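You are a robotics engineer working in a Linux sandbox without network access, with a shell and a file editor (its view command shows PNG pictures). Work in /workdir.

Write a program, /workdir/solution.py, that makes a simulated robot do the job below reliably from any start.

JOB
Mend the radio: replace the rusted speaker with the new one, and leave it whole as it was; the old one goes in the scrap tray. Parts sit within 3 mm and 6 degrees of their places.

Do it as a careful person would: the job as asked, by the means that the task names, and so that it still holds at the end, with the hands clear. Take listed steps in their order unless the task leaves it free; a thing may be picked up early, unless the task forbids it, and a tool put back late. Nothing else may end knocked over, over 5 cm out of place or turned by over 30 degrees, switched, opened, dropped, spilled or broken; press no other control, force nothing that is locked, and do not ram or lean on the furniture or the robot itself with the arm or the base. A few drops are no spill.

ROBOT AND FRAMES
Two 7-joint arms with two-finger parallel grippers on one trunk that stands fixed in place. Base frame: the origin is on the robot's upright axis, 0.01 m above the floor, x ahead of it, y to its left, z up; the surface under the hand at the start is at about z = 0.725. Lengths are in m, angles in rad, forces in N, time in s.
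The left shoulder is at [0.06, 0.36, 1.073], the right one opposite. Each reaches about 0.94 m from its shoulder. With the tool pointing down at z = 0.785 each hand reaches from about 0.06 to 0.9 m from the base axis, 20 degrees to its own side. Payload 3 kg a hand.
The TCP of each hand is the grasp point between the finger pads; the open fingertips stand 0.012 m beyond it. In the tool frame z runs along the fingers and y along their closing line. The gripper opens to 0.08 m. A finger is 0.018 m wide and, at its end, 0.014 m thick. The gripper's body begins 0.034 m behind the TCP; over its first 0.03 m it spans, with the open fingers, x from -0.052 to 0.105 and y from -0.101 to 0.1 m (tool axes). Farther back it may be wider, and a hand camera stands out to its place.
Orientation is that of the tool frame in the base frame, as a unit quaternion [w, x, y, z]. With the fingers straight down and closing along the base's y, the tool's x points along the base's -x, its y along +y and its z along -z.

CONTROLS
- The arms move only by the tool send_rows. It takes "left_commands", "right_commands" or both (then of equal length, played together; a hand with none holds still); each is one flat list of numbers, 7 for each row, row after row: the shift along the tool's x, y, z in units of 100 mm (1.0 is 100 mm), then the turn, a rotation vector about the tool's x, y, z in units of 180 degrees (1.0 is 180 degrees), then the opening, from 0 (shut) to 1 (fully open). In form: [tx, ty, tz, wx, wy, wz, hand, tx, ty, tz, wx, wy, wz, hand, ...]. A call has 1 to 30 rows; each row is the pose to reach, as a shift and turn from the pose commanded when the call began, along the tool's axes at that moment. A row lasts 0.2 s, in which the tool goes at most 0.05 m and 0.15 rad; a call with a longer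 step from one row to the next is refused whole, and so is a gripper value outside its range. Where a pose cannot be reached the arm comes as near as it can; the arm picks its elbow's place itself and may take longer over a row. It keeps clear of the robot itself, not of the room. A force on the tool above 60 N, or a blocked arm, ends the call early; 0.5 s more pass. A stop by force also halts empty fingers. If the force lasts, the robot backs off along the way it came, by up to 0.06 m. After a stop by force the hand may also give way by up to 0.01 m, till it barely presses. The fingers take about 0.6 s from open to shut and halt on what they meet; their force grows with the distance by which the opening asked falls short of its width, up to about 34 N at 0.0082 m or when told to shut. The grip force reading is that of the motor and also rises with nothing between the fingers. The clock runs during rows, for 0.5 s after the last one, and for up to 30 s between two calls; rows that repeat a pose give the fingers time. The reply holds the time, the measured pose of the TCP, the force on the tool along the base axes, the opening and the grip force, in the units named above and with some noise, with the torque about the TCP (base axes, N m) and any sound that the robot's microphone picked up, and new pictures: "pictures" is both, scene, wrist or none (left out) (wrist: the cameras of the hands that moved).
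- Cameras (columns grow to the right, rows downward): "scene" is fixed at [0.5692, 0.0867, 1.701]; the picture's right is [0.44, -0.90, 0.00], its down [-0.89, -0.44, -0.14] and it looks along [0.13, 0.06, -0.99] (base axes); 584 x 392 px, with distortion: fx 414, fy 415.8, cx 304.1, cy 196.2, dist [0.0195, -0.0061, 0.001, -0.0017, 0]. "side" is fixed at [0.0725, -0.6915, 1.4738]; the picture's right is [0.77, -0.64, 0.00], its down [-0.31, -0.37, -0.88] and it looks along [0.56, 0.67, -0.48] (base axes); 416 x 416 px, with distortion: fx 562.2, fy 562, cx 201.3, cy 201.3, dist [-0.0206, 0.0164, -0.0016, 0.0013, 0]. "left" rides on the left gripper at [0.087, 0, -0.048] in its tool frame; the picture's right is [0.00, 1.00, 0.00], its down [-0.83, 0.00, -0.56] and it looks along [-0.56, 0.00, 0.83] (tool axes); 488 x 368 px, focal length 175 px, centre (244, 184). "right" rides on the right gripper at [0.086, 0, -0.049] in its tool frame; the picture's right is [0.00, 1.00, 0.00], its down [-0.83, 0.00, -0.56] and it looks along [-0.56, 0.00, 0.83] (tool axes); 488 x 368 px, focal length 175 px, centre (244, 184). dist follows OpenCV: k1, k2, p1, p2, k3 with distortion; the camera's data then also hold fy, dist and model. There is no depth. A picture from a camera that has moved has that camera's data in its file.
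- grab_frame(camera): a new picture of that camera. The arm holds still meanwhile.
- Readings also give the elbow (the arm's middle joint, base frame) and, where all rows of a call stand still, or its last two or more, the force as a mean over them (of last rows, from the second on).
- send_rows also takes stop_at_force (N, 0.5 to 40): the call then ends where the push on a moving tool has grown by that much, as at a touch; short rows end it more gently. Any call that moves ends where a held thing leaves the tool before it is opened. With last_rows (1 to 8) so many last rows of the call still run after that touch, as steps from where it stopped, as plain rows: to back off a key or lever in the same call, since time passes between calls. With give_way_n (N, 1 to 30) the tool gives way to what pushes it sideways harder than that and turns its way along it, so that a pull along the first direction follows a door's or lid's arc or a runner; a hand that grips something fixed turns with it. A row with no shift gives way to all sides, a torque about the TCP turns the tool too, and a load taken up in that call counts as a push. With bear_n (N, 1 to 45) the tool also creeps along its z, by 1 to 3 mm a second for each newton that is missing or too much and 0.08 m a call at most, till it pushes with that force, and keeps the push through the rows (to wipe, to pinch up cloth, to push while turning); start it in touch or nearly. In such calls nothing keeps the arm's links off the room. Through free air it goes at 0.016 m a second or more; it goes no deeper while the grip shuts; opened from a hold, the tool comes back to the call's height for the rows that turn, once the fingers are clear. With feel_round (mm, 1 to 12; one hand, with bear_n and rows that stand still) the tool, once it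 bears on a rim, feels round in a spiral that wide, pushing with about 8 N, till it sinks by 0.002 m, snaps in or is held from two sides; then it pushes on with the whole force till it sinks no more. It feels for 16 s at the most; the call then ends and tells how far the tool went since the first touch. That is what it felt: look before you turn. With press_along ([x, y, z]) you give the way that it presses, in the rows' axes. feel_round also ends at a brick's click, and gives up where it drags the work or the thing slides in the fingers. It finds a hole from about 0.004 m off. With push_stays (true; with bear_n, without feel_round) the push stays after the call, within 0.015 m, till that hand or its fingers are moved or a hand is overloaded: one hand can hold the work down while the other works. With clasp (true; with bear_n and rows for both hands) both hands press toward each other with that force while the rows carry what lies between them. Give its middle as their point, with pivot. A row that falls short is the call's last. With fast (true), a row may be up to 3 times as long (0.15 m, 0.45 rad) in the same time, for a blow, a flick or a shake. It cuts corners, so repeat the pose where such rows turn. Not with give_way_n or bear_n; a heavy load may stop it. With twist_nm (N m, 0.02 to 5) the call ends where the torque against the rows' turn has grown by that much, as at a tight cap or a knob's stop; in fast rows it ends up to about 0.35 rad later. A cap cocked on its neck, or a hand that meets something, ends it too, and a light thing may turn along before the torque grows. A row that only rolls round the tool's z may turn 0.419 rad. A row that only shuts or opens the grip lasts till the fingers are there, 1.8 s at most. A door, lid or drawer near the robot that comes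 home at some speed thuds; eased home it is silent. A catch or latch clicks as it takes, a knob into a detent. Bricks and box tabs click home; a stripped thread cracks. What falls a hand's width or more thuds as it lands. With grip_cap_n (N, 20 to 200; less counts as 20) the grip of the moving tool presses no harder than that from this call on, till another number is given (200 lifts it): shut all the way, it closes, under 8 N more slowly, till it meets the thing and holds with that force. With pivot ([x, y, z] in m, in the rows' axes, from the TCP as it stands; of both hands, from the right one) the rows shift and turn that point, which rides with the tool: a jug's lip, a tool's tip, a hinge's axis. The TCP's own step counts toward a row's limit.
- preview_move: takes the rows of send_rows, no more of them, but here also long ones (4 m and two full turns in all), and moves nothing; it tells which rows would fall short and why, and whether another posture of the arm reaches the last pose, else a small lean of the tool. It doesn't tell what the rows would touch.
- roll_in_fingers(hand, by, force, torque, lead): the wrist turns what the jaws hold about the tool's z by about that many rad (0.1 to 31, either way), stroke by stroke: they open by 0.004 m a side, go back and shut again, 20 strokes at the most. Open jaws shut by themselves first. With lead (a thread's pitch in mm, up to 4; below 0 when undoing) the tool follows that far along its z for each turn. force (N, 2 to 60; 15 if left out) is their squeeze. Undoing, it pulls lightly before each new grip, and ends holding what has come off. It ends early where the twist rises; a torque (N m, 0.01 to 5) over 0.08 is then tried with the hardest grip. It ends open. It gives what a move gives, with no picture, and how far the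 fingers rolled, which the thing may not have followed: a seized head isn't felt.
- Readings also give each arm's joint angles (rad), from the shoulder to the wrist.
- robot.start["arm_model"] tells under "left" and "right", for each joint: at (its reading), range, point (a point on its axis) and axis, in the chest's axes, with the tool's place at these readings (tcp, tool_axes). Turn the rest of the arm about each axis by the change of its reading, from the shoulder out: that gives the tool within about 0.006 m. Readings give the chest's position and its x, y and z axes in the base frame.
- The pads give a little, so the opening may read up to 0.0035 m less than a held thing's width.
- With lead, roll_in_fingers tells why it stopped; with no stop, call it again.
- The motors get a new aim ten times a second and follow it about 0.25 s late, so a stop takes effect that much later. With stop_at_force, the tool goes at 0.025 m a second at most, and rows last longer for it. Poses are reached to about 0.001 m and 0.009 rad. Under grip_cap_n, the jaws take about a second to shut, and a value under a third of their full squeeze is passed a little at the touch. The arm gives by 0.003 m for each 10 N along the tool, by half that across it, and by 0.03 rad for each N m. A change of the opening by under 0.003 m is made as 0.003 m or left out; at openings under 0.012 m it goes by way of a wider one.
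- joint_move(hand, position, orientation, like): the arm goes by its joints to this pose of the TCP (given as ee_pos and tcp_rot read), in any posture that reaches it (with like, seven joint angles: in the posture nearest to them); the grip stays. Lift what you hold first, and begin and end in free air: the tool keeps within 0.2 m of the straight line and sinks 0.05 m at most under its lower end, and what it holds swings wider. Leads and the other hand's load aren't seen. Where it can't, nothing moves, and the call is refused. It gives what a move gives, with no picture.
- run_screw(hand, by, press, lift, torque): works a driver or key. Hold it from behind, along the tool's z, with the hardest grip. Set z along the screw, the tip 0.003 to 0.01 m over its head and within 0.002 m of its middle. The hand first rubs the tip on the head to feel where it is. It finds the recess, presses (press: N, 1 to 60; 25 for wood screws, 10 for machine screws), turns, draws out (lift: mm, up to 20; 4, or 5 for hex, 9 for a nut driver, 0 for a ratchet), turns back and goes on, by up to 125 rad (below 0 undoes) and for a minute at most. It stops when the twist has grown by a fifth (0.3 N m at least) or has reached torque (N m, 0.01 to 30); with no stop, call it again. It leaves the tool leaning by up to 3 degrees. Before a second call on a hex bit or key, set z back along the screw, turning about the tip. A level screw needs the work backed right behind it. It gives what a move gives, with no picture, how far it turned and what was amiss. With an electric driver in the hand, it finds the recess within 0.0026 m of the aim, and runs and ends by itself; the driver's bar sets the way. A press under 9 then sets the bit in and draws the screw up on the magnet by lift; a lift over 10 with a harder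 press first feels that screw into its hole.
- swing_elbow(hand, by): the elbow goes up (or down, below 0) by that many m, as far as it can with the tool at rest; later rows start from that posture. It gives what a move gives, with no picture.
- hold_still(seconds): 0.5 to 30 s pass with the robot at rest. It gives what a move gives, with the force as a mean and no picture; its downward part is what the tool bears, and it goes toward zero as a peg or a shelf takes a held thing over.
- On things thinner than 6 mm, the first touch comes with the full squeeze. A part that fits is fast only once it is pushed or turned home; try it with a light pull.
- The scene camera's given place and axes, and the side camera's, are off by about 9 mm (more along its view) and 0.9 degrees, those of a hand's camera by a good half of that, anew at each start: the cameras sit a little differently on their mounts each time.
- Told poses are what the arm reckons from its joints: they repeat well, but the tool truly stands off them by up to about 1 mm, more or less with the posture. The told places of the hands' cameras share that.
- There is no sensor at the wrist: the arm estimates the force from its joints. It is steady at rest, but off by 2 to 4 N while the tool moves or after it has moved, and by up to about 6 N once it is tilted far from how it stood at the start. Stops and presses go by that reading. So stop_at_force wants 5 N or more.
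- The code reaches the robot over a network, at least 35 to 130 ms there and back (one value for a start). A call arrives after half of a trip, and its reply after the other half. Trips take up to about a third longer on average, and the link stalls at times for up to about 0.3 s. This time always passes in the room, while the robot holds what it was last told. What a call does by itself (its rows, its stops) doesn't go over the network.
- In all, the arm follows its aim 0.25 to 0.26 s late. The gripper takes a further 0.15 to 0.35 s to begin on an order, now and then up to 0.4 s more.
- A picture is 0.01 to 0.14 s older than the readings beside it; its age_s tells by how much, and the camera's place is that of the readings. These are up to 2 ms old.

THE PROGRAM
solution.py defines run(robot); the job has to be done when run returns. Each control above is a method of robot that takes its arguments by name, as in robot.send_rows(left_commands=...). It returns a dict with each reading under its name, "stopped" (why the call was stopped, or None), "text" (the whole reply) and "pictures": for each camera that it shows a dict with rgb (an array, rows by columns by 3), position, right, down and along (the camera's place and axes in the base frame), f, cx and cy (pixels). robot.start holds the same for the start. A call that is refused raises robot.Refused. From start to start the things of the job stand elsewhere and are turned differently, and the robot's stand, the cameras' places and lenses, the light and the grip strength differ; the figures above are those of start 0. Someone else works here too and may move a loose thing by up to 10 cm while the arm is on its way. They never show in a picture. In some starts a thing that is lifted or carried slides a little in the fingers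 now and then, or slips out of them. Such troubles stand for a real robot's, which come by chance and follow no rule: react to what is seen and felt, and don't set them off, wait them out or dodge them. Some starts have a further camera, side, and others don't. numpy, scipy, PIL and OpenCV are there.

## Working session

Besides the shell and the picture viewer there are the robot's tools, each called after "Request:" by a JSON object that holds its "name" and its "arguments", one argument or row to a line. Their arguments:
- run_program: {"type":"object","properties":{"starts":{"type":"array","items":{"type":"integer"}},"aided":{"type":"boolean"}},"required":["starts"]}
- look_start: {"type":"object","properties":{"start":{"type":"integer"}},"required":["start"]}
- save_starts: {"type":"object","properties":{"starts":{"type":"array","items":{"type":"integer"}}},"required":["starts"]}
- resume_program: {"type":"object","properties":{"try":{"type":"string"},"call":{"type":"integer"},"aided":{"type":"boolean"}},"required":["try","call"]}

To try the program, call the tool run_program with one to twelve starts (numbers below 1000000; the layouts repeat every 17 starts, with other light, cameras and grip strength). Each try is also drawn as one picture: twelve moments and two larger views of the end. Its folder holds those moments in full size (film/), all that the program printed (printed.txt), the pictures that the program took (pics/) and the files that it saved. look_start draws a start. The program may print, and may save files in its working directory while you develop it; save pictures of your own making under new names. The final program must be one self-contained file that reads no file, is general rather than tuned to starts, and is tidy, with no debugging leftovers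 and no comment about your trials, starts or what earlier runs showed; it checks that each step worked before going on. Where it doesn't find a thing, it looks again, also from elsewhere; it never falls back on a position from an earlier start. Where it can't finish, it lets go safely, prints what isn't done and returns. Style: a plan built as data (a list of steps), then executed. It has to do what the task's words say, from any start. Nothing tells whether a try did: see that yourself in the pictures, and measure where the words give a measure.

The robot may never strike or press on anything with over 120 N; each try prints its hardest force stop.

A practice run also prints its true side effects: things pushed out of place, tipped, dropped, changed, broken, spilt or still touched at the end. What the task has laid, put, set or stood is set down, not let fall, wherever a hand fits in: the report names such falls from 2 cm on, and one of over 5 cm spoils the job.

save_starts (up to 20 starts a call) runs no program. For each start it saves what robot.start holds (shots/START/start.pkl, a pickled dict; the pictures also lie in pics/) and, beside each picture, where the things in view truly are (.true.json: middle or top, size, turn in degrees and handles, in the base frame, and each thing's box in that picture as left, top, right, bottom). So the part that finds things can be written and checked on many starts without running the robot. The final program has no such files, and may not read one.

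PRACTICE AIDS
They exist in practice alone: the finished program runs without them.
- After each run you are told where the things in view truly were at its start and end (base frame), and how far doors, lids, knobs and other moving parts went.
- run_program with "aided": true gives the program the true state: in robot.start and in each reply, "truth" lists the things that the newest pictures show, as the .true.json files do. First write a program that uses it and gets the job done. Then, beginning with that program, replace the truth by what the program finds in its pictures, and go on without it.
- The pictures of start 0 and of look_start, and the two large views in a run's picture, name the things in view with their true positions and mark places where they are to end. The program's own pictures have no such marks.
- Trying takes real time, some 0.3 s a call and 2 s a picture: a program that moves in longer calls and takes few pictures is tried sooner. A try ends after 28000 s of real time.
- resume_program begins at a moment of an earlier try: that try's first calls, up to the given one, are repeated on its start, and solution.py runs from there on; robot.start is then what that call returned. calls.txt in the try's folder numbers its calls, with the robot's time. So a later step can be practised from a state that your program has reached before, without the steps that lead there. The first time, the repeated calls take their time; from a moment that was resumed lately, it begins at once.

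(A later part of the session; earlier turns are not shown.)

```bash
cd /workdir; cat src/d_arm.py src/e_bench.py
```

```text
# ---------------------------------------------------------------- arms

PLAIN_POSTURE = [0, 0.2, 0, 2.2, 0, 0.8, 0]


class Trouble(Exception):
    """Something did not go as planned; the step may be tried again."""


class Overload(Trouble):
    """The robot stopped because the force on a hand passed its limit."""


def fingertip_depth(lean):
    """How far below the TCP the fingers end."""
    return 12 * np.cos(np.radians(lean)) + 9 * abs(np.sin(np.radians(lean)))


def hand_points(opening):
    """Points on the underside of a hand, in the tool's frame."""
    points = [(x, side * (opening / 2 + y), np.interp(y, (14, 14.1, 25, 32), (12, -5, -21, -34)))
              for x in np.linspace(-9, 9, 5) for side in (1, -1) for y in np.arange(0.5, 30, 3.3)]
    points += [(x, y, np.interp(x, (-50, -36, 45, 105), (-43, -34, -34, -55)))
               for x in range(-50, 110, 14) for y in range(-98, 99, 14) if abs(x) < 40 or abs(y) < 45]
    return np.array(points)


class Arm:
    def __init__(self, robot, side, note):
        self.robot, self.side, self.note = robot, side, note
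        self.sign = 1 if side == 'left' else -1
        self.shoulder = 1000 * np.array(robot.start['chest position']) + [60, 360 * self.sign, 0]
        self.load = None  # the width of what it holds
        self.read(robot.start)
        self.aim, self.opening = self.pose, self.width
        self.lens = None

    def read(self, reply):
        w, x, y, z = reply[self.side + '_tcp_rot']
        turn = Rotation.from_quat([x, y, z, w]).as_rotvec(degrees=True)
        self.pose = motion([*1000 * np.array(reply[self.side + '_ee_pos']), *turn])
        self.force = np.array(reply[self.side + '_wrist_force'])
        self.width = 1000 * reply[self.side + '_grip_width']
        self.joints = reply[self.side + '_joint angles']
        if 'is now the measured one' in (reply.get('stopped') or ''):
            self.aim = self.pose

    def spare_reach(self, tool):
        """How much farther the wrist could stretch with the tool at this pose."""
        axis = tool[..., :3, 2]
        to_shoulder = self.shoulder - (tool[..., :3, 3] - 207 * axis)
        return 719 - np.hypot(norm(np.cross(to_shoulder, axis), axis=-1) - 88, (to_shoulder * axis).sum(-1))

    def within_reach(self, tool):
        """This pose, drawn toward the shoulder as far as is needed."""
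        while self.spare_reach(tool) < 25:
            tool = at(*10 * unit(self.shoulder[:2] - tool[:2, 3])) @ tool
        return tool

    def hand(self, tool):
        fingers = [Thing(FINGER, tool @ at(yaw=turn) @ at(y=self.width / 2)) for turn in (0, 180)]
        return [*fingers, Thing(PALM, tool)]

    def move(self, *waypoints, opening=None, step=45, touch=None, rest=0):
        """Goes through the waypoints; tells whether a touch of that force ended the move."""
        if opening is not None:
            self.opening, self.load = min(opening, 80), None
        poses = []
        for first, last in zip((self.aim, *waypoints), waypoints):
            distance, angle = apart(first, last)
            count = int(max(distance / step, angle / 8)) + 1
            poses += [between(first, last, row / count) for row in range(1, count + 1)]
        poses += poses[-1:] * rest
        return any(self.send(poses[row:row + 30], touch) for row in range(0, len(poses), 30))

    def send(self, poses, touch):
        rows = [[*steps_of(inv(self.aim) @ pose) / [100, 100, 100, 180, 180, 180],
                 np.clip(self.opening / 80, 0, 1)] for pose in poses]
        options = {self.side + '_commands': np.ravel(rows).tolist()}
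        if touch:
            options['stop_at_force'] = touch
        reply = self.robot.send_rows(**options)
        self.note(reply)
        stop = reply['stopped'] or ''
        if self.load and ('left the tool' in stop or abs(self.width - self.load) > min(6, 0.8 * self.load)):
            self.load, stop = None, f'the load slipped in the {self.side} hand'
        if not stop and 'out of reach' not in reply['text']:
            self.aim = between(poses[-1], self.pose, 0.3 * (norm(self.force) < 8))  # keeps drift out
            return False
        if touch and 'as much as was asked' in stop:
            way, gone = ((pose - self.aim)[:3, 3] for pose in (poses[-1], self.pose))
            self.aim = between(self.aim, poses[-1], gone @ way / max(way @ way, 1))
            return True
        self.aim, self.load = self.pose, None if f'{self.side} hand' in stop else self.load
        if 'passed its limit' in stop:
            raise Overload(stop)
        raise Trouble(stop or f'the {self.side} hand fell short of its aim')

    def rise(self, height, **options):
        return self.move(raised(self.aim, height), **options)

    def advance(self, distance, **options):
        return self.move(self.aim @ at(z=distance), **options)

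    def strain(self, push):
        """With the fingers in touch: one step toward a purely vertical push, or pull if below zero."""
        give = np.clip((self.force - (0, 0, push)) * (0.15, 0.15, 0.35), -5, 5)
        self.move(at(*give) @ self.aim, step=1.5 if push > 0 else 8)

    def open_to(self, opening):
        self.move(self.aim, opening=opening, rest=1)

    def shut_on(self, width, leeway):
        """Shuts the fingers; tells whether they hold something of about that width, else opens them again."""
        opening = self.opening
        self.open_to(0)
        if max(width - 4, 0.4) < self.width < width + leeway:
            self.load = self.width
        else:
            self.open_to(opening)
        return self.load is not None

    def settle(self, goal, tolerance):
        """Trims away what the joints' friction has left between the tool and its goal."""
        for _ in range(8):
            if norm(steps_of(inv(self.pose) @ goal) * [1, 1, 0.2, 0.3, 0.3, 1]) < tolerance:
                break
            self.move(goal)

    def unwind(self):
        """In free air: leaves a posture in which the shoulder is wound far round."""
        if abs(self.joints[0]) + abs(self.joints[2]) > 1.5:
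            x, y, z, w = Rotation.from_matrix(self.pose[:3, :3]).as_quat().tolist()
            self.read(self.robot.joint_move(hand=self.side, position=(self.pose[:3, 3] / 1000).tolist(),
                                            orientation=[w, x, y, z], like=PLAIN_POSTURE))
            self.aim = self.pose


# ---------------------------------------------------------------- the bench as seen

HEADROOM = 12  # what is carried stays this far above what it passes over


def widen(heights, cells):
    return cv2.dilate(heights, np.ones((2 * cells + 1,) * 2))


class Bench:
    """What lies where, and the ways of finding that out."""

    CELL = 4
    AREA = np.stack(np.meshgrid(np.arange(300, 1100, CELL), np.arange(-600, 1000, CELL),
                                indexing='ij'), -1)

    def __init__(self, robot):
        self.robot = robot
        self.left, self.right = Arm(robot, 'left', self.note), Arm(robot, 'right', self.note)
        self.table = TABLE_HEIGHT
        self.bare = np.zeros(self.AREA.shape[:2], bool)
        self.things = {}
        self.places = {}  # kept free for these things
        self.random = np.random.default_rng(0)
        self.snapped = SNAP_FITS
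        self.radio = self.tray = None

    # -- the model

    def home(self, name):
        """The pose of a part in the radio's frame."""
        return at(0, *np.multiply(PARTS[name].home, self.radio.scale))

    def seat(self, name):
        """Where a thing belongs; a part that fits over another is shifted with that."""
        if name == 'radio':
            return self.things['holder'].pose
        part, shift = PARTS[name], (0, 0)
        if part.hugs and self.things[part.base].carrier is self.radio:
            shift = np.clip((self.things[part.base].offset - self.home(part.base))[:2, 3], -1.3, 1.3)
        return self.radio.pose @ at(*shift) @ self.home(name)

    def assembly(self, names):
        """The shape of the housing with these parts in it."""
        solids = list(HOUSING.solids)
        for name in names:
            shift = [0, *PARTS[name].home]
            solids += [solid._replace(low=solid.low + shift, high=solid.high + shift)
                       for solid in PARTS[name].shape.solids]
        return Shape(*solids)

    def count_snaps(self, change):
        self.snapped = SNAP_FITS[:max(len(self.snapped) + change, 0)]
        self.radio.shape = self.assembly(self.snapped)

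    def note(self, reply):
        """Takes in the readings and the sounds: a snap fit snaps as it shuts and pops as it opens."""
        self.left.read(reply)
        self.right.read(reply)
        for sound in re.findall('snap|pop', ''.join(re.findall('heard.*', reply['text']))):
            self.count_snaps(1 if sound == 'snap' else -1)

    def whole(self, thing):
        """A thing as it looks with the loose parts that lie in it."""
        if thing is not self.radio or 'chassis' in self.snapped:
            return thing
        names = [name for name in PARTS if self.things[name].carrier is thing]
        return Thing(self.assembly(names), thing.pose, thing.scale, thing.name)

    def others(self, *left_out):
        return [thing for thing in self.things.values()
                if thing not in left_out and thing.name not in self.snapped]

    def standing(self, *left_out):
        """The things on the table, without those left out and whatever rides on them or an arm."""
        away = [*left_out, self.held_by(self.left), self.held_by(self.right)]
        return [thing for thing in self.others(*away) if not (thing.carrier and thing.carrier in away)]

    def other(self, arm):
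        return self.right if arm is self.left else self.left

    def held_by(self, arm):
        return next((thing for thing in self.things.values() if thing.carrier is arm), None)

    def lose(self, thing, why):
        """Gives up on where a loose thing was thought to be."""
        thing.lost = True
        raise Trouble(why)

    def cells(self, points):
        index = np.round((points[..., :2] - self.AREA[0, 0]) / self.CELL).astype(int)
        return tuple(np.moveaxis(np.clip(index, 0, np.array(self.bare.shape) - 1), -1, 0))

    def plane(self, height=0):
        return np.dstack([self.AREA, np.full(self.bare.shape, self.table + height)])

    def relief(self, things):
        """A map of how high these things stand above the table."""
        heights = np.zeros(self.bare.shape, np.float32)
        blocks = [carry(thing.frame, corners_of(solid)) for thing in things
                  for solid in thing.shape.solids]
        for corners in sorted(blocks, key=lambda corners: corners[:, 2].max()):
            hull = cv2.convexHull(np.int32(np.transpose(self.cells(corners)[::-1])))
            cv2.fillConvexPoly(heights, hull, corners[:, 2].max() - self.table)
        return heights

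    def blobs(self, mask, smallest):
        """The connected areas of a map that cover so many square millimetres, largest first."""
        _, labels, stats, _ = cv2.connectedComponentsWithStats(np.uint8(mask))
        areas = stats[:, cv2.CC_STAT_AREA] * self.CELL ** 2
        return [self.AREA[labels == k] for k in np.argsort(-areas) if k and areas[k] >= smallest]

    def table_top(self):
        hull = cv2.convexHull(np.int32(np.transpose(self.cells(self.blobs(self.bare, 0)[0])[::-1])))
        return cv2.fillConvexPoly(np.zeros(self.bare.shape, np.uint8), hull, 1)

    def room(self, free):
        """A map of how far it is to the nearest place that isn't free."""
        return self.CELL * cv2.distanceTransform(np.uint8(free), cv2.DIST_L2, 5)

    def obstacles(self, *left_out):
        """A map of heights that also counts the places kept free, and takes unknown things as steep."""
        kept = [self.things[name].moved_to(pose) for name, pose in self.places.items()
                if self.things[name] not in left_out]
        known = widen(self.relief(self.standing()), 3) > 0
        unknown = ~self.bare & ~known & (self.table_top().cumsum(0) > 2)
        guess = 1.5 * self.room(unknown) + 10 * unknown
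        return np.maximum(self.relief(self.standing(*left_out) + kept), np.float32(guess))

    # -- getting about

    def clearing(self, tools, points, heights):
        """For each tool pose: the height at which these points on the tool pass over a map of heights."""
        swept = carry(tools, points)
        lack = widen(heights, 4)[self.cells(swept)] + self.table + HEADROOM - swept[..., 2]
        return tools[..., 2, 3] + lack.max(-1)

    def low_way(self, arm, straight):
        """The way for a load: bent round high things and the table's edge, and close over the rest."""
        held = self.held_by(arm)
        load = carry(inv(arm.pose), held.points)
        bulges = lattice((150, 30), (150, 30), None, None, None, None)[:, None] - np.eye(4)
        ways = straight + np.sin(np.linspace(0, np.pi, len(straight)))[:, None, None] * bulges
        least = self.clearing(ways, np.concatenate([hand_points(arm.width), load]), self.obstacles(held))
        least[:, [0, -1]] = np.maximum(least[:, [0, -1]], straight[[0, -1], 2, 3])
        strides = norm(np.gradient(ways[..., :2, 3], axis=1), axis=2)
        gone = strides.cumsum(1)
        ways[..., 2, 3] = (least[:, None] - np.abs(gone[:, None] - gone[..., None])).max(2)
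        brink = np.clip(50 - self.room(self.table_top()), 0, 40)[self.cells(carry(ways, load))].max(2)
        risk = ways[..., 2, 3] - self.table - 15 + 3 * brink + 50 * np.maximum(10 - arm.spare_reach(ways), 0)
        return ways[(strides * risk).sum(1).argmin()]

    def travel(self, arm, goal, opening=None):
        """Takes a hand to a pose, over whatever stands between."""
        if abs(arm.joints[0]) > 1.9:
            self.stand_by(arm)
        if abs(yaw_of(goal) - yaw_of(arm.aim)) > 170:
            self.travel(arm, arm.within_reach(at(*arm.aim[:2, 3], self.table + 110) @ pointing_down()))
        distance, angle = apart(arm.aim, goal)
        shares = np.linspace(0, 1, int(max(distance / 18, angle / 7)) + 2)
        straight = np.array([between(arm.aim, goal, share) for share in shares])
        if self.held_by(arm):
            arm.move(*self.low_way(arm, straight), goal, step=30, rest=1)
        else:
            points = hand_points(max(arm.width, opening or 0))
            cruise = self.clearing(straight, points, self.relief(self.standing())).max() + 10
            up, over = (raised(pose, max(cruise - pose[2, 3], 0)) for pose in (arm.aim, goal))
            arm.move(up, over, goal, opening=opening, rest=1)
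        if apart(arm.pose, goal)[0] > 4:
            arm.aim = arm.pose
            arm.move(goal, rest=1)

    def stand_by(self, arm):
        goal = at(620, 480 * arm.sign, self.table + 220) @ pointing_down(-45 * arm.sign)
        if apart(arm.aim, goal)[0] > 20:
            arm.move(raised(arm.aim, max(0, self.table + 140 - arm.aim[2, 3])), goal)
            with suppress(self.robot.Refused):
                arm.unwind()

    def look(self, arm):
        picture = self.robot.grab_frame(camera=arm.side)['pictures'][arm.side]
        if not arm.lens:
            self.measure_lens(arm, picture)
        view = View(picture, arm.lens)
        other = self.other(arm)
        view.hands = arm.hand(view.tool) + other.hand(other.pose)
        view.width = arm.width
        self.bare |= view.colour_at('table', self.plane()) == 1
        return view

    def look_at(self, arm, target, distance, yaw=0, elevation=88):
        """A picture from that far off the target, looking toward yaw and down by the elevation.

        Where the arm doesn't reach that far, it looks less steeply.
        """
        for down in range(elevation, 49, -2):
            tool = pointing_down(yaw, CAMERA_ELEVATION - down)
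            eye = target - (at(yaw=yaw) @ motion([0, 0, 0, 0, down, 0]))[:3, 0] * distance
            goal = at(*eye - tool[:3, :3] @ CAMERA_PLACE) @ tool
            if arm.spare_reach(goal) > 25:
                break
        self.stand_by(self.other(arm))
        self.travel(arm, arm.within_reach(goal), None if self.held_by(arm) else 80)
        return self.look(arm)

    # -- calibration

    def measure_lens(self, arm, picture):
        """Finds from the fingers in its picture how a camera sits, and what it shows as white."""
        lens = Lens(inv(arm.pose) @ told_pose(picture))
        view, edges = View(picture, lens), finger_outline(arm.width)
        frames = lattice((15, 1), (15, 1), (27, 1.5), None, None, None) @ inv(lens.mount)
        frame = frames[view.edge_score(frames, edges).argmax()]
        steps, (share,) = fit([(view, edges)], lambda steps: [motion(steps) @ frame],
                              (3, 3, 3, 0, 0.5, 0.5))
        if share < 0.6:
            raise Trouble(f'the {arm.side} fingers do not show in their camera')
        lens.error = inv(motion(steps) @ frame @ lens.mount)
        spots = [(9, side * (arm.width / 2 + y), z) for side in (1, -1) for y, z in FINGER_WHITE]
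        columns, rows = np.round(view.project(carry(view.tool, np.array(spots)))).astype(int).T
        lens.white = np.median(picture['rgb'][rows, columns], 0)
        arm.lens = lens

    def measure_table(self):
        """Finds the table's height by touching a bare place of it."""
        arm = self.left
        merit = np.minimum(self.room(self.bare), 80) - 0.1 * norm(self.AREA - LOOKOUTS.mean(0) + (80, 0), axis=2)
        x, y = self.AREA.reshape(-1, 2)[merit.argmax()]
        above = at(x, y, self.table + 45) @ pointing_down()
        arm.move(raised(above, 150), raised(above, 50), opening=0)
        if arm.move(above, step=5, touch=9) or not arm.rise(-60, step=4, touch=7):
            raise Trouble('the table is not where it seemed')
        self.table = arm.pose[2, 3] - fingertip_depth(0)
        arm.rise(150)

    def measure_radio(self, directions):
        """Fits the radio's pose and size, and the left camera's seat, to views from all round."""
        radio, lens, views = self.radio, self.left.lens, []
        for yaw, elevation in directions:
            middle = (radio.pose @ at(0, 10, 40))[:3, 3]
            view = self.look_at(self.left, middle, 150, yaw_of(radio.pose) + yaw, elevation)
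            views.append(view)
        poses = radio.pose @ lattice((9, 1), (9, 1), None, None, None, (3, 1.5))
        trials = [Thing(radio.shape, radio.pose, radio.scale * k) for k in (0.94, 0.97, 1, 1.03, 1.06)]
        merit = [sum(scores(view, trial, view.hands, poses) for view in views) for trial in trials]
        size, place = np.unravel_index(np.argmax(merit), np.shape(merit))
        radio.scale = trials[size].scale
        radio.put(poses[place])

        def to_cameras(steps):
            error = lens.error @ motion(steps[:6])
            frame = radio.pose @ motion(steps[6:12]) @ np.diag([radio.scale + steps[12]] * 3 + [1])
            return ([inv(view.told @ error) @ frame for view in views]
                    + [inv(lens.mount @ error)] * len(views))

        for _ in range(2):
            holder = self.things.get('holder') or Thing(HOLDER, radio.pose, radio.scale)
            radio.sightings = [(view, outline(radio, view.eye, [holder, *view.hands])) for view in views]
            fingers = [(view, finger_outline(view.width)) for view in views]
            steps, shares = fit(radio.sightings + fingers, to_cameras,
                                (2, 2, 2, 0.7, 0.7, 0.7, 3, 3, 0, 0, 0, 2, 0.03))
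            lens.error = lens.error @ motion(steps[:6])
            radio.put(radio.pose @ motion(steps[6:12]))
            radio.scale += steps[12]
        if np.mean(shares[:len(views)]) < 0.45:
            raise Trouble('the radio does not look as it should')
        return views

    # -- finding things

    def spot(self, thing, view, poses):
        """The best match of a thing in a picture among widely spread poses, or None."""
        others = [other for other in self.others(thing) if other.carrier is not thing] + view.hands
        thing, found = self.whole(thing), []
        above = thing.moved_to(np.eye(4))
        spots = patches(above, np.array([0, 0, 1e4]))
        merit = np.concatenate([view.colour_score(inv(view.camera) @ some @ above.frame, spots)
                                for some in np.array_split(poses, len(poses) // 4000 + 1)])
        near = lattice((8, 1.6), (8, 1.6), None, None, None, None if thing.shape.round else (8, 2))
        while len(found) < 6 and merit.max(initial=0) > 0.35:
            pose = poses[merit.argmax()]
            found.append(match(view, thing.moved_to(pose), others, pose, near, (3, 3, 1, 0, 0, 3)))
            alike = (norm(poses[:, :3, 3] - pose[:3, 3], axis=1) < 20) & (poses[:, :3, 1] @ pose[:3, 1] > 0.9)
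            merit[alike] = 0
        return max((one for one in found if quality(one) > 1.38), key=quality, default=None)

    def likely_poses(self, view, colour, height, yaws, floor=0):
        """Upright poses wherever that colour shows at that height over the table."""
        shows = view.colour_at(colour, self.plane(height)) * self.table_top() == 1
        shows &= norm(self.AREA - view.eye[:2], axis=2) < 1.3 * (view.eye[2] - self.table)
        steps = [(x, y, self.table + floor, 0, 0, yaw)
                 for x, y in self.AREA[::2, ::2][shows[::2, ::2]] for yaw in yaws]
        return motion(steps) if steps else np.zeros((0, 4, 4))

    def find_radio(self, views):
        """Looks closely wherever the clip's orange shows beside the holder's blue."""
        merit = 1
        for colour, height in (('blue', 8), ('orange', 62)):
            shows = sum(view.colour_at(colour, self.plane(height)) == 1 for view in views)
            merit = merit * cv2.GaussianBlur(np.float32(shows), (0, 0), 10)
        for yaw in (0, -40, 0):
            x, y = self.AREA.reshape(-1, 2)[merit.argmax()]
            view = self.look_at(self.left, np.array([x, y, self.table + 40]), 210, yaw, 68)
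            poses = self.likely_poses(view, 'orange', 62, range(0, 360, 10), HOLDER_FLOOR) @ at(y=-35)
            trials = [Thing(self.assembly(self.snapped), np.eye(4), size, 'radio') for size in np.arange(0.86, 1.15, 0.04)]
            found = [(one, trial) for trial in trials for one in [self.spot(trial, view, poses)] if one]
            if found:
                one, trial = max(found, key=lambda pair: quality(pair[0]))
                return trial.moved_to(level(one.pose, self.table + HOLDER_FLOOR))
            if yaw:
                merit[norm(self.AREA - (x, y), axis=2) < 100] = 0
        raise Trouble('the radio is not to be seen')

    def find_tray(self, views):
        """Notes where the tray is, by the first picture that shows it whole."""
        for view in views:
            red = np.uint8(view.colour_at('red', self.plane(TRAY_RIM)) == 1)
            for blob in self.blobs(cv2.morphologyEx(red, cv2.MORPH_CLOSE, np.ones((3, 3))), 4000):
                (x, y), sides, yaw = cv2.minAreaRect(np.float32(blob))
                if min(sides) > 65 and max(sides) < 150:
                    shape = tray_shape(*np.divide(sides, 2) + 2)
                    self.things['tray'] = self.tray = Thing(shape, at(x, y, self.table, yaw), name='tray')
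                    return
        raise Trouble('the scrap tray is not to be seen')

    def lookouts(self, near=None):
        """Views from above: first of a place, then of the table round it."""
        places = LOOKOUTS if near is None else [near, *sorted(LOOKOUTS, key=lambda place: norm(place - near))]
        for x, y in places:
            yield self.look_at(self.left, np.array([x, y, self.table]), 260, elevation=74)

    def check_tray(self, view):
        spots = patches(self.tray, view.eye, self.others(self.tray) + view.hands)
        if view.colour_score(inv(view.camera) @ self.tray.frame, spots) < 0.6:
            self.lose(self.tray, 'the scrap tray is not where it was')

    def search_places(self, thing, overviews):
        """Where to look for a thing: where it was last, then what stands out in views from above."""
        if not overviews:
            yield (thing.pose @ thing.middle)[:3, 3]
        yield from Search(self, thing, overviews or list(self.lookouts())).places(LOOKOUTS.mean(0), 600)

    def find(self, thing, overviews=()):
        """Finds how a thing lies, wherever and whichever way up, from three sides."""
        for place in self.search_places(thing, overviews):
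            for _ in range(2):
                place = np.array([*place[:2], self.table + 20])
                views = [self.look_at(self.left, place, 180, yaw, elevation)
                         for yaw, elevation in ((-55, 62), (0, 86), (55, 62))]
                if not (self.radio.lost or self.radio.carrier) and norm(self.radio.pose[:3, 3] - place) < 160:
                    self.track(self.radio, views[1])
                pose = Search(self, thing, views).best_lie(place)
                if pose is None:
                    break
                before, place = place, (pose @ thing.middle)[:3, 3]
                if norm((place - before)[:2]) < 60:
                    turned = thing.shape.symmetric and pose[:3, 1] @ thing.pose[:3, 1] < 0
                    thing.put(pose @ at(yaw=180 * turned))
                    return thing.touch()
        raise Trouble(f'the {thing.name} is not to be seen')

    def track(self, thing, view, leeway=12):
        """Updates the pose of a resting thing from a picture; tells whether it was there."""
        others = self.others(thing) + view.hands
        turn = None if thing.shape.round else (leeway / 2, 1.5)
        spread = (3, 3, 0.15, 0, 0, 0 if thing.shape.round else 3)
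        found = match(view, thing, others, thing.pose,
                      lattice((leeway, 1.5), (leeway, 1.5), None, None, None, turn), spread, 3)
        if quality(found) < 1.6 and not thing.carrier:
            poses = thing.pose @ lattice((112, 8), (112, 8), None, None, None, turn and (30, 10))
            free = self.relief(self.standing(thing))[self.cells(poses[:, :3, 3])] == 0
            moved = self.spot(thing, view, poses[free])
            if moved and quality(moved) > quality(found) + 0.1:
                found, thing.sightings = moved, []
        if thing.sightings:
            unmoved = refine(view, thing, others, thing.pose, spread, thing.sightings)
            if believable(unmoved) and unmoved.edges > found.edges - 0.2:
                found = unmoved
            else:
                thing.sightings = []
        if not believable(found):
            return False
        found = refine(view, thing.moved_to(found.pose), others, found.pose, spread, thing.sightings)
        thing.sightings = [found.sighting, *thing.sightings[:2]]
        thing.put(raised(found.pose, thing.pose[2, 3] - found.pose[2, 3]), thing.carrier)
        return True

    def track_held(self, arm, view):
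        """Updates how a thing lies in the fingers from a picture, and notes whether it slid."""
        thing = self.held_by(arm)
        seen, others = thing.moved_to(view.tool @ thing.offset), self.standing() + view.hands
        found = refine(view, seen, others, view.tool, (0.4, 0.4, 0.2, 0.1, 0.15, 0.4))
        slid = match(view, seen, others, view.tool,
                     lattice((12, 1.2), None, (12, 1.2), None, (20, 2), None), (1, 0.3, 1, 0.2, 2, 0.5))
        if slid.edges > found.edges + 0.15 and max(apart(slid.pose, seen.pose)) > 1.5:
            found, thing.askew = slid, True
        thing.offset = inv(view.tool) @ found.pose
```

```bash
cd /workdir; cat src/e_search.py src/e_spinch.py
```

```text
# ---------------------------------------------------------------- searching for a thing that lies any way up

Clue = namedtuple('Clue', 'view rays reach gains known')
Lie = namedtuple('Lie', 'credit edges colours pose')
SQUARE_TURNS = motion([(0, 0, 0, *turn) for turn in Rotation.create_group('O').as_rotvec(degrees=True)])


def squared(pose):
    """A pose turned so that the nearest of its axes is plumb."""
    axis = pose[:3, np.abs(pose[2, :3]).argmax()]
    return at(*pose[:3, 3]) @ swing(axis, (0, 0, np.sign(axis[2]))) @ at(*-pose[:3, 3]) @ pose


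class Search:
    """Looks for a thing in that part of some pictures which the known things leave unexplained."""

    HEIGHTS = np.arange(5, 70, 14)

    def __init__(self, bench, thing, views):
        self.bench, self.thing, self.views = bench, bench.whole(thing), views
        self.others, self.seat = bench.standing(thing), bench.seat(thing.name)
        self.from_middle = inv(self.thing.middle) @ thing.size
        relief = bench.relief(self.others)
        self.known = widen(np.uint8(bench.bare | (relief > 0)), 6) * bench.table_top()
        self.lowest, self.highest = bench.table - widen(-relief, 2), bench.table + widen(relief, 2)

    def clue(self, view, points):
        """For rays toward these points: what each solid's colour would gain over what is known."""
        rays, pixels = unit(points - view.eye), view.project(points)
        reach, expected, _ = cast(view.eye, rays, self.others + view.hands)
        to_table = (self.bench.table - 1 - view.eye[2]) / np.minimum(rays[:, 2], -1e-3)
        reach = np.minimum(reach, to_table)
        ends = view.eye + reach[:, None] * rays
        shows = {colour: view.read(view.colour_maps, LAYER.get('shaded ' + colour, layer), pixels)
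                 for colour, layer in LAYER.items()}
        explained = sum((expected == colour) * shown for colour, shown in shows.items())
        in_radio = np.all(np.abs(carry(inv(self.bench.radio.frame), ends)) < (30, 70, 16), 1)
        explained[in_radio & (expected == self.thing.shape.colour)] *= 0.35
        explained[(expected == 'silver') & (shows['grey'] == 1)] *= 0.35
        colours = [solid.colour for solid in self.thing.shape.solids]
        shows['any'] = np.maximum(shows[colours[0]], explained)
        gains = np.array([np.maximum(shows[colour], 0.35) - explained for colour in colours])
        reach *= view.inside(pixels) & (expected != 'hand')
        return Clue(view, *map(np.float32, (rays, reach, gains, self.known[self.bench.cells(ends)])))

    def clues_round(self, place):
        points = self.bench.random.normal(place, 0.5 * self.thing.radius + 4, (1800, 3))
        return [self.clue(view, points) for view in self.views]

    def places(self, near, within=240):
        """The likeliest places of its middle."""
        bench, spread = self.bench, self.thing.radius / self.bench.CELL
        distance = norm(bench.AREA - near[:2], axis=2)
        merit = np.zeros((len(self.HEIGHTS), *distance.shape), np.float32)
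        for layer, height in zip(merit, self.HEIGHTS):
            points = bench.plane(height)[distance < within]
            seen, own, alike = sums = np.zeros((3, *distance.shape), np.float32)
            for view in self.views:
                clue = self.clue(view, points)
                shown = clue.reach > norm(points - view.eye, axis=1) - 3
                gain = shown * np.maximum(clue.gains[0] - 0.25, -0.1)
                sums[:, distance < within] += [shown, gain * clue.known, gain]
            layer[:] = (cv2.GaussianBlur(own / np.maximum(seen, 2.5), (0, 0), spread / 3)
                        - cv2.GaussianBlur(alike / np.maximum(seen, 2.5), (0, 0), spread))
        merit *= (distance < within) * np.exp(-distance / within) * (bench.AREA[..., 0] < FARTHEST)
        places, least = [], max(0.4 * merit.max(), 0.04)
        while len(places) < 4 and merit.max() > least:
            layer, row, column = np.unravel_index(merit.argmax(), merit.shape)
            places.append(bench.plane(self.HEIGHTS[layer])[row, column])
            merit[:, norm(bench.AREA - places[-1][:2], axis=2) < self.thing.radius] = 0
        return places

    def colour_gain(self, clues, middles, some=slice(None)):
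        """For poses of its middle: how well it explains the colours, less for hovering or being sunk."""
        frames = middles @ self.from_middle
        back, total = np.float32(inv(frames)), 0
        for view, rays, reach, gains, known in clues:
            origins = np.float32(carry(back, view.eye[None])).transpose(2, 0, 1)
            local = back[:, :3, :3].transpose(1, 0, 2) @ rays[some].T
            nearest, gain = reach[some], 0
            for solid, gained in zip(self.thing.shape.solids, gains[:, some] * known[some]):
                start = enter(solid, origins, local)[0]
                gain, nearest = np.where(start < nearest, gained, gain), np.minimum(start, nearest)
            total += gain.mean(1) / len(clues)
        points = carry(frames, self.thing.shape.corner[::5])
        cells = self.bench.cells(points)
        sunk, hovering = (self.lowest[cells] - points[..., 2]).max(1), (points[..., 2] - self.highest[cells]).min(1)
        return total - 0.015 * np.maximum(np.maximum(sunk, hovering) - 2, 0)

    def edge_gain(self, middles, first=0):
        """For poses of its middle: how much of what faces the cameras lies on edges."""
        shape, frames, total = self.thing.shape, middles @ self.from_middle, 0
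        some = slice(first, None, len(shape.corner) // 70 + 1)
        edges = Outline(shape.corner[some], shape.tangent[some], 1)
        for view in self.views:
            sight = carry(inv(frames), view.eye[None]) - edges.points
            shows = np.maximum(*((sight * face[some]).sum(2) for face in (shape.face_a, shape.face_b))) > 0
            found = view.edges_at(*view.trace(inv(view.camera) @ frames, edges))
            total += (found * shows).sum(1) / np.maximum(shows.sum(1), 10) / len(self.views)
        return total

    def climb(self, clues, place):
        """From each of the square ways to lie, goes by random steps toward a better match; best first."""
        def merit(middles, quarter):
            flat = middles.reshape(-1, 4, 4)
            gain = self.colour_gain(clues, flat, slice(quarter, None, 4)) + 0.5 * self.edge_gain(flat, quarter)
            return gain.reshape(middles.shape[:-2])

        radius, sides = self.thing.radius, self.thing.shape.high - self.thing.shape.low
        stride = np.array([radius] * 3 + [*57 / np.sqrt(np.maximum(1 - unit(sides) ** 2, 0.16))])
        starts = at(*place) @ lattice(None, None, None, None, None, (45, 15)) @ SQUARE_TURNS[:, None]
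        middles = starts[np.arange(len(starts)), merit(starts, 0).argmax(1)]
        for turn, share in enumerate(np.geomspace(0.3, 0.015, 36)):
            steps = share * stride * self.bench.random.normal(size=(len(middles), 24, 6))
            steps[:, 0] = 0
            best = np.argsort(-merit(middles[:, None] @ motion(steps), turn % 4))[:, :4, None]
            middles = middles @ motion([0.4, 0.3, 0.2, 0.1] @ np.take_along_axis(steps, best, 1))
        return middles[np.argsort(-merit(middles, 0) - merit(middles, 2))]

    def polish(self, clues, middle, tilt):
        """Lays the outline on the edges, tilting it by about that much at most."""
        for reaches in ((5, 4, 3), (2.5, 2, 1.5)):
            trial, pivot = self.thing.moved_to(middle @ inv(self.thing.middle)), at(*middle[:3, 3])
            sightings = [(view, outline(trial, view.eye, self.others + view.hands)) for view in self.views]

            def to_cameras(steps):
                frame = pivot @ motion(steps) @ inv(pivot) @ trial.frame
                return [inv(view.camera) @ frame for view in self.views]

            steps, shares = fit(sightings, to_cameras, (2, 2, 2, tilt, tilt, 5), reaches)
            middle = pivot @ motion(steps) @ inv(pivot) @ middle
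        lengths = [edges.weights @ view.inside(view.project(carry(trial.frame, edges.points)))
                   for view, edges in sightings]
        credit = np.mean(np.subtract(shares, 0.65) * lengths) / (2 * trial.radius)
        colours = self.colour_gain(clues, middle[None])[0]
        pose = middle @ inv(trial.middle)
        distance, angle = apart(self.thing.pose, pose)
        odds = 0.04 * (tilt == 0) + 0.15 * (max(apart(self.seat, pose)) < 3)
        odds -= np.clip(distance / 600 - 0.1, 0, 0.2) + angle / 6000 * (not trial.shape.symmetric)
        return Lie(credit + colours + odds, np.mean(shares), colours, pose)

    def best_lie(self, near):
        """The thing's pose, or None; of equal matches, one that is seated, square or near its last pose."""
        places, lies = self.places(near), [Lie(0, 0, 0, None)]
        seated = self.seat @ self.thing.middle
        if norm(seated[:2, 3] - near[:2]) < 100:
            lies.append(self.polish(self.clues_round(seated[:3, 3]), seated, 0))
        if self.thing.shape.round:
            cavity = carry(self.bench.radio.frame, np.array([(0, y, 14) for y in (-36, -12, 12, 36)]))
            places += [place for place in cavity if norm(place[:2] - near[:2]) < 100]
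        for count, place in enumerate(places):
            if count > 1 and max(lie.credit for lie in lies) > 0.55:
                break
            clues = self.clues_round(place)
            middles = self.climb(clues, place)
            upright = middles[:, 2, 2] > 0
            for middle in (*middles[upright][:6], *middles[~upright][:6]):
                lies += [self.polish(clues, middle, 5), self.polish(clues, squared(middle), 0)]
        best = max(lies, key=lambda lie: lie.credit)
        by_edges = best.edges > 0.5 and best.credit > (0.15 if best.colours > 0.09 else 0.5)
        by_colours = best.colours > 0.36 and best.edges > (0.2 if self.thing.shape.round else 0.45)
        return best.pose if by_edges or by_colours else None

# ---------------------------------------------------------------- gripping a thing that lies any way up

Pinch = namedtuple('Pinch', 'cost tool width opening depth')
FROM_BELOW = 110  # a tool that is turned further than this from a thing's top holds it upside down


def free_travel(tools, points, things, margin=0):
    """How far each tool can go along its z before one of these points on it meets a thing."""
    starts, travel = carry(tools @ at(z=-200), points), np.full(len(tools), 400.0)
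    for thing in things:
        back = inv(thing.frame)
        origins, rays = carry(back, starts).T, (back[:3, :3] @ tools[:, :3, 2].T)[:, None]
        for solid in thing.shape.solids:
            if solid.colour != 'any':
                grown = solid._replace(low=solid.low - margin, high=solid.high + margin)
                travel = np.minimum(travel, enter(grown, origins, rays)[0].min(0))
    return travel - 200


def opposite_faces(thing):
    """For each pair of faces: their normal, their distance and points midway between them."""
    for solid in thing.shape.solids:
        half = (solid.high - solid.low) / 2
        if solid.colour == 'any' or half.min() < 0.5:
            continue
        sides = [(spin, 0) for spin in range(0, 180, 15)] if solid.round else [(0, 0), (0, 1)]
        for spin, axis in [*sides, (0, 2)]:
            frame = thing.frame @ at(*solid.low + half, spin)
            extents = half * ((0, 0, 1) if solid.round and axis == 0 else np.arange(3) != axis)
            points = np.array(list(itertools.product(*(np.linspace(-e, e, int(e + 1.9)) for e in extents))))
            if solid.round:
                points = points[norm(points[:, :2], axis=1) <= half[0]]
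            yield unit(frame[:3, axis]), 2 * thing.scale * half[axis], carry(frame, points)


def approaches(normal, points):
    """Tool poses from above that close along a normal, with the fingertips level with the first points."""
    tools = []
    for closing, lean in itertools.product((normal, -normal), (0, 12, -12, 24, -24, 35, -36, -50)):
        turn = pointing_down(np.degrees(np.arctan2(-closing[0], closing[1])), lean)
        turn = swing(turn[:3, 1], closing) @ turn
        x, y, z = carry(inv(turn), points).T
        for along in np.linspace(x.min() - 3, x.max() + 3, 3 + 2 * int(np.ptp(x) / 16)):
            tools.append(turn @ at(along, y[0], z[np.abs(x - along) < 6].min() - fingertip_depth(0)))
    return np.array(tools)


def pinches(thing, obstacles, floor):
    """The ways to take a thing between two fingers among obstacles, best first."""
    found = []
    for normal, width, points in opposite_faces(thing):
        if width > 68 or abs(normal[2]) > 0.75:
            continue
        tools = approaches(normal, points)
        local = inv(thing.pose) @ tools
        slant, turned = (np.degrees(np.arccos(np.clip(-poses[:, 2, 2], -1, 1))) for poses in (tools, local))
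        cost = 0.15 * slant + 0.3 * np.abs((inv(local) @ thing.middle)[:, 0, 3])
        cost += np.where(turned < FROM_BELOW, 0.3 * np.maximum(turned - 25, 0), 30 + 0.2 * (180 - turned))
        cost += 6 * (np.ptp(points @ thing.pose[:3, 2]) < 5) + 10 * np.abs(local[:, 2, 1])
        for play in (14, 9, 5):
            hand = np.concatenate([hand_points(width + play), hand_points(width + 2)])
            to_floor = (carry(tools, hand)[..., 2].min(1) - floor - 1 - slant / 15) / -tools[:, 2, 2]
            depth = reduce(np.minimum, (free_travel(tools, hand, obstacles, 1.2), to_floor,
                                        free_travel(tools, hand, [thing]) - 0.7, 9))
            total = cost + 3 * np.maximum(7.5 - depth, 0) + 70 / play
            found += [Pinch(total[k], tools[k], width, width + play, depth[k]) for k in np.flatnonzero(depth > 4)]
    return sorted(found, key=lambda pinch: pinch.cost)
```

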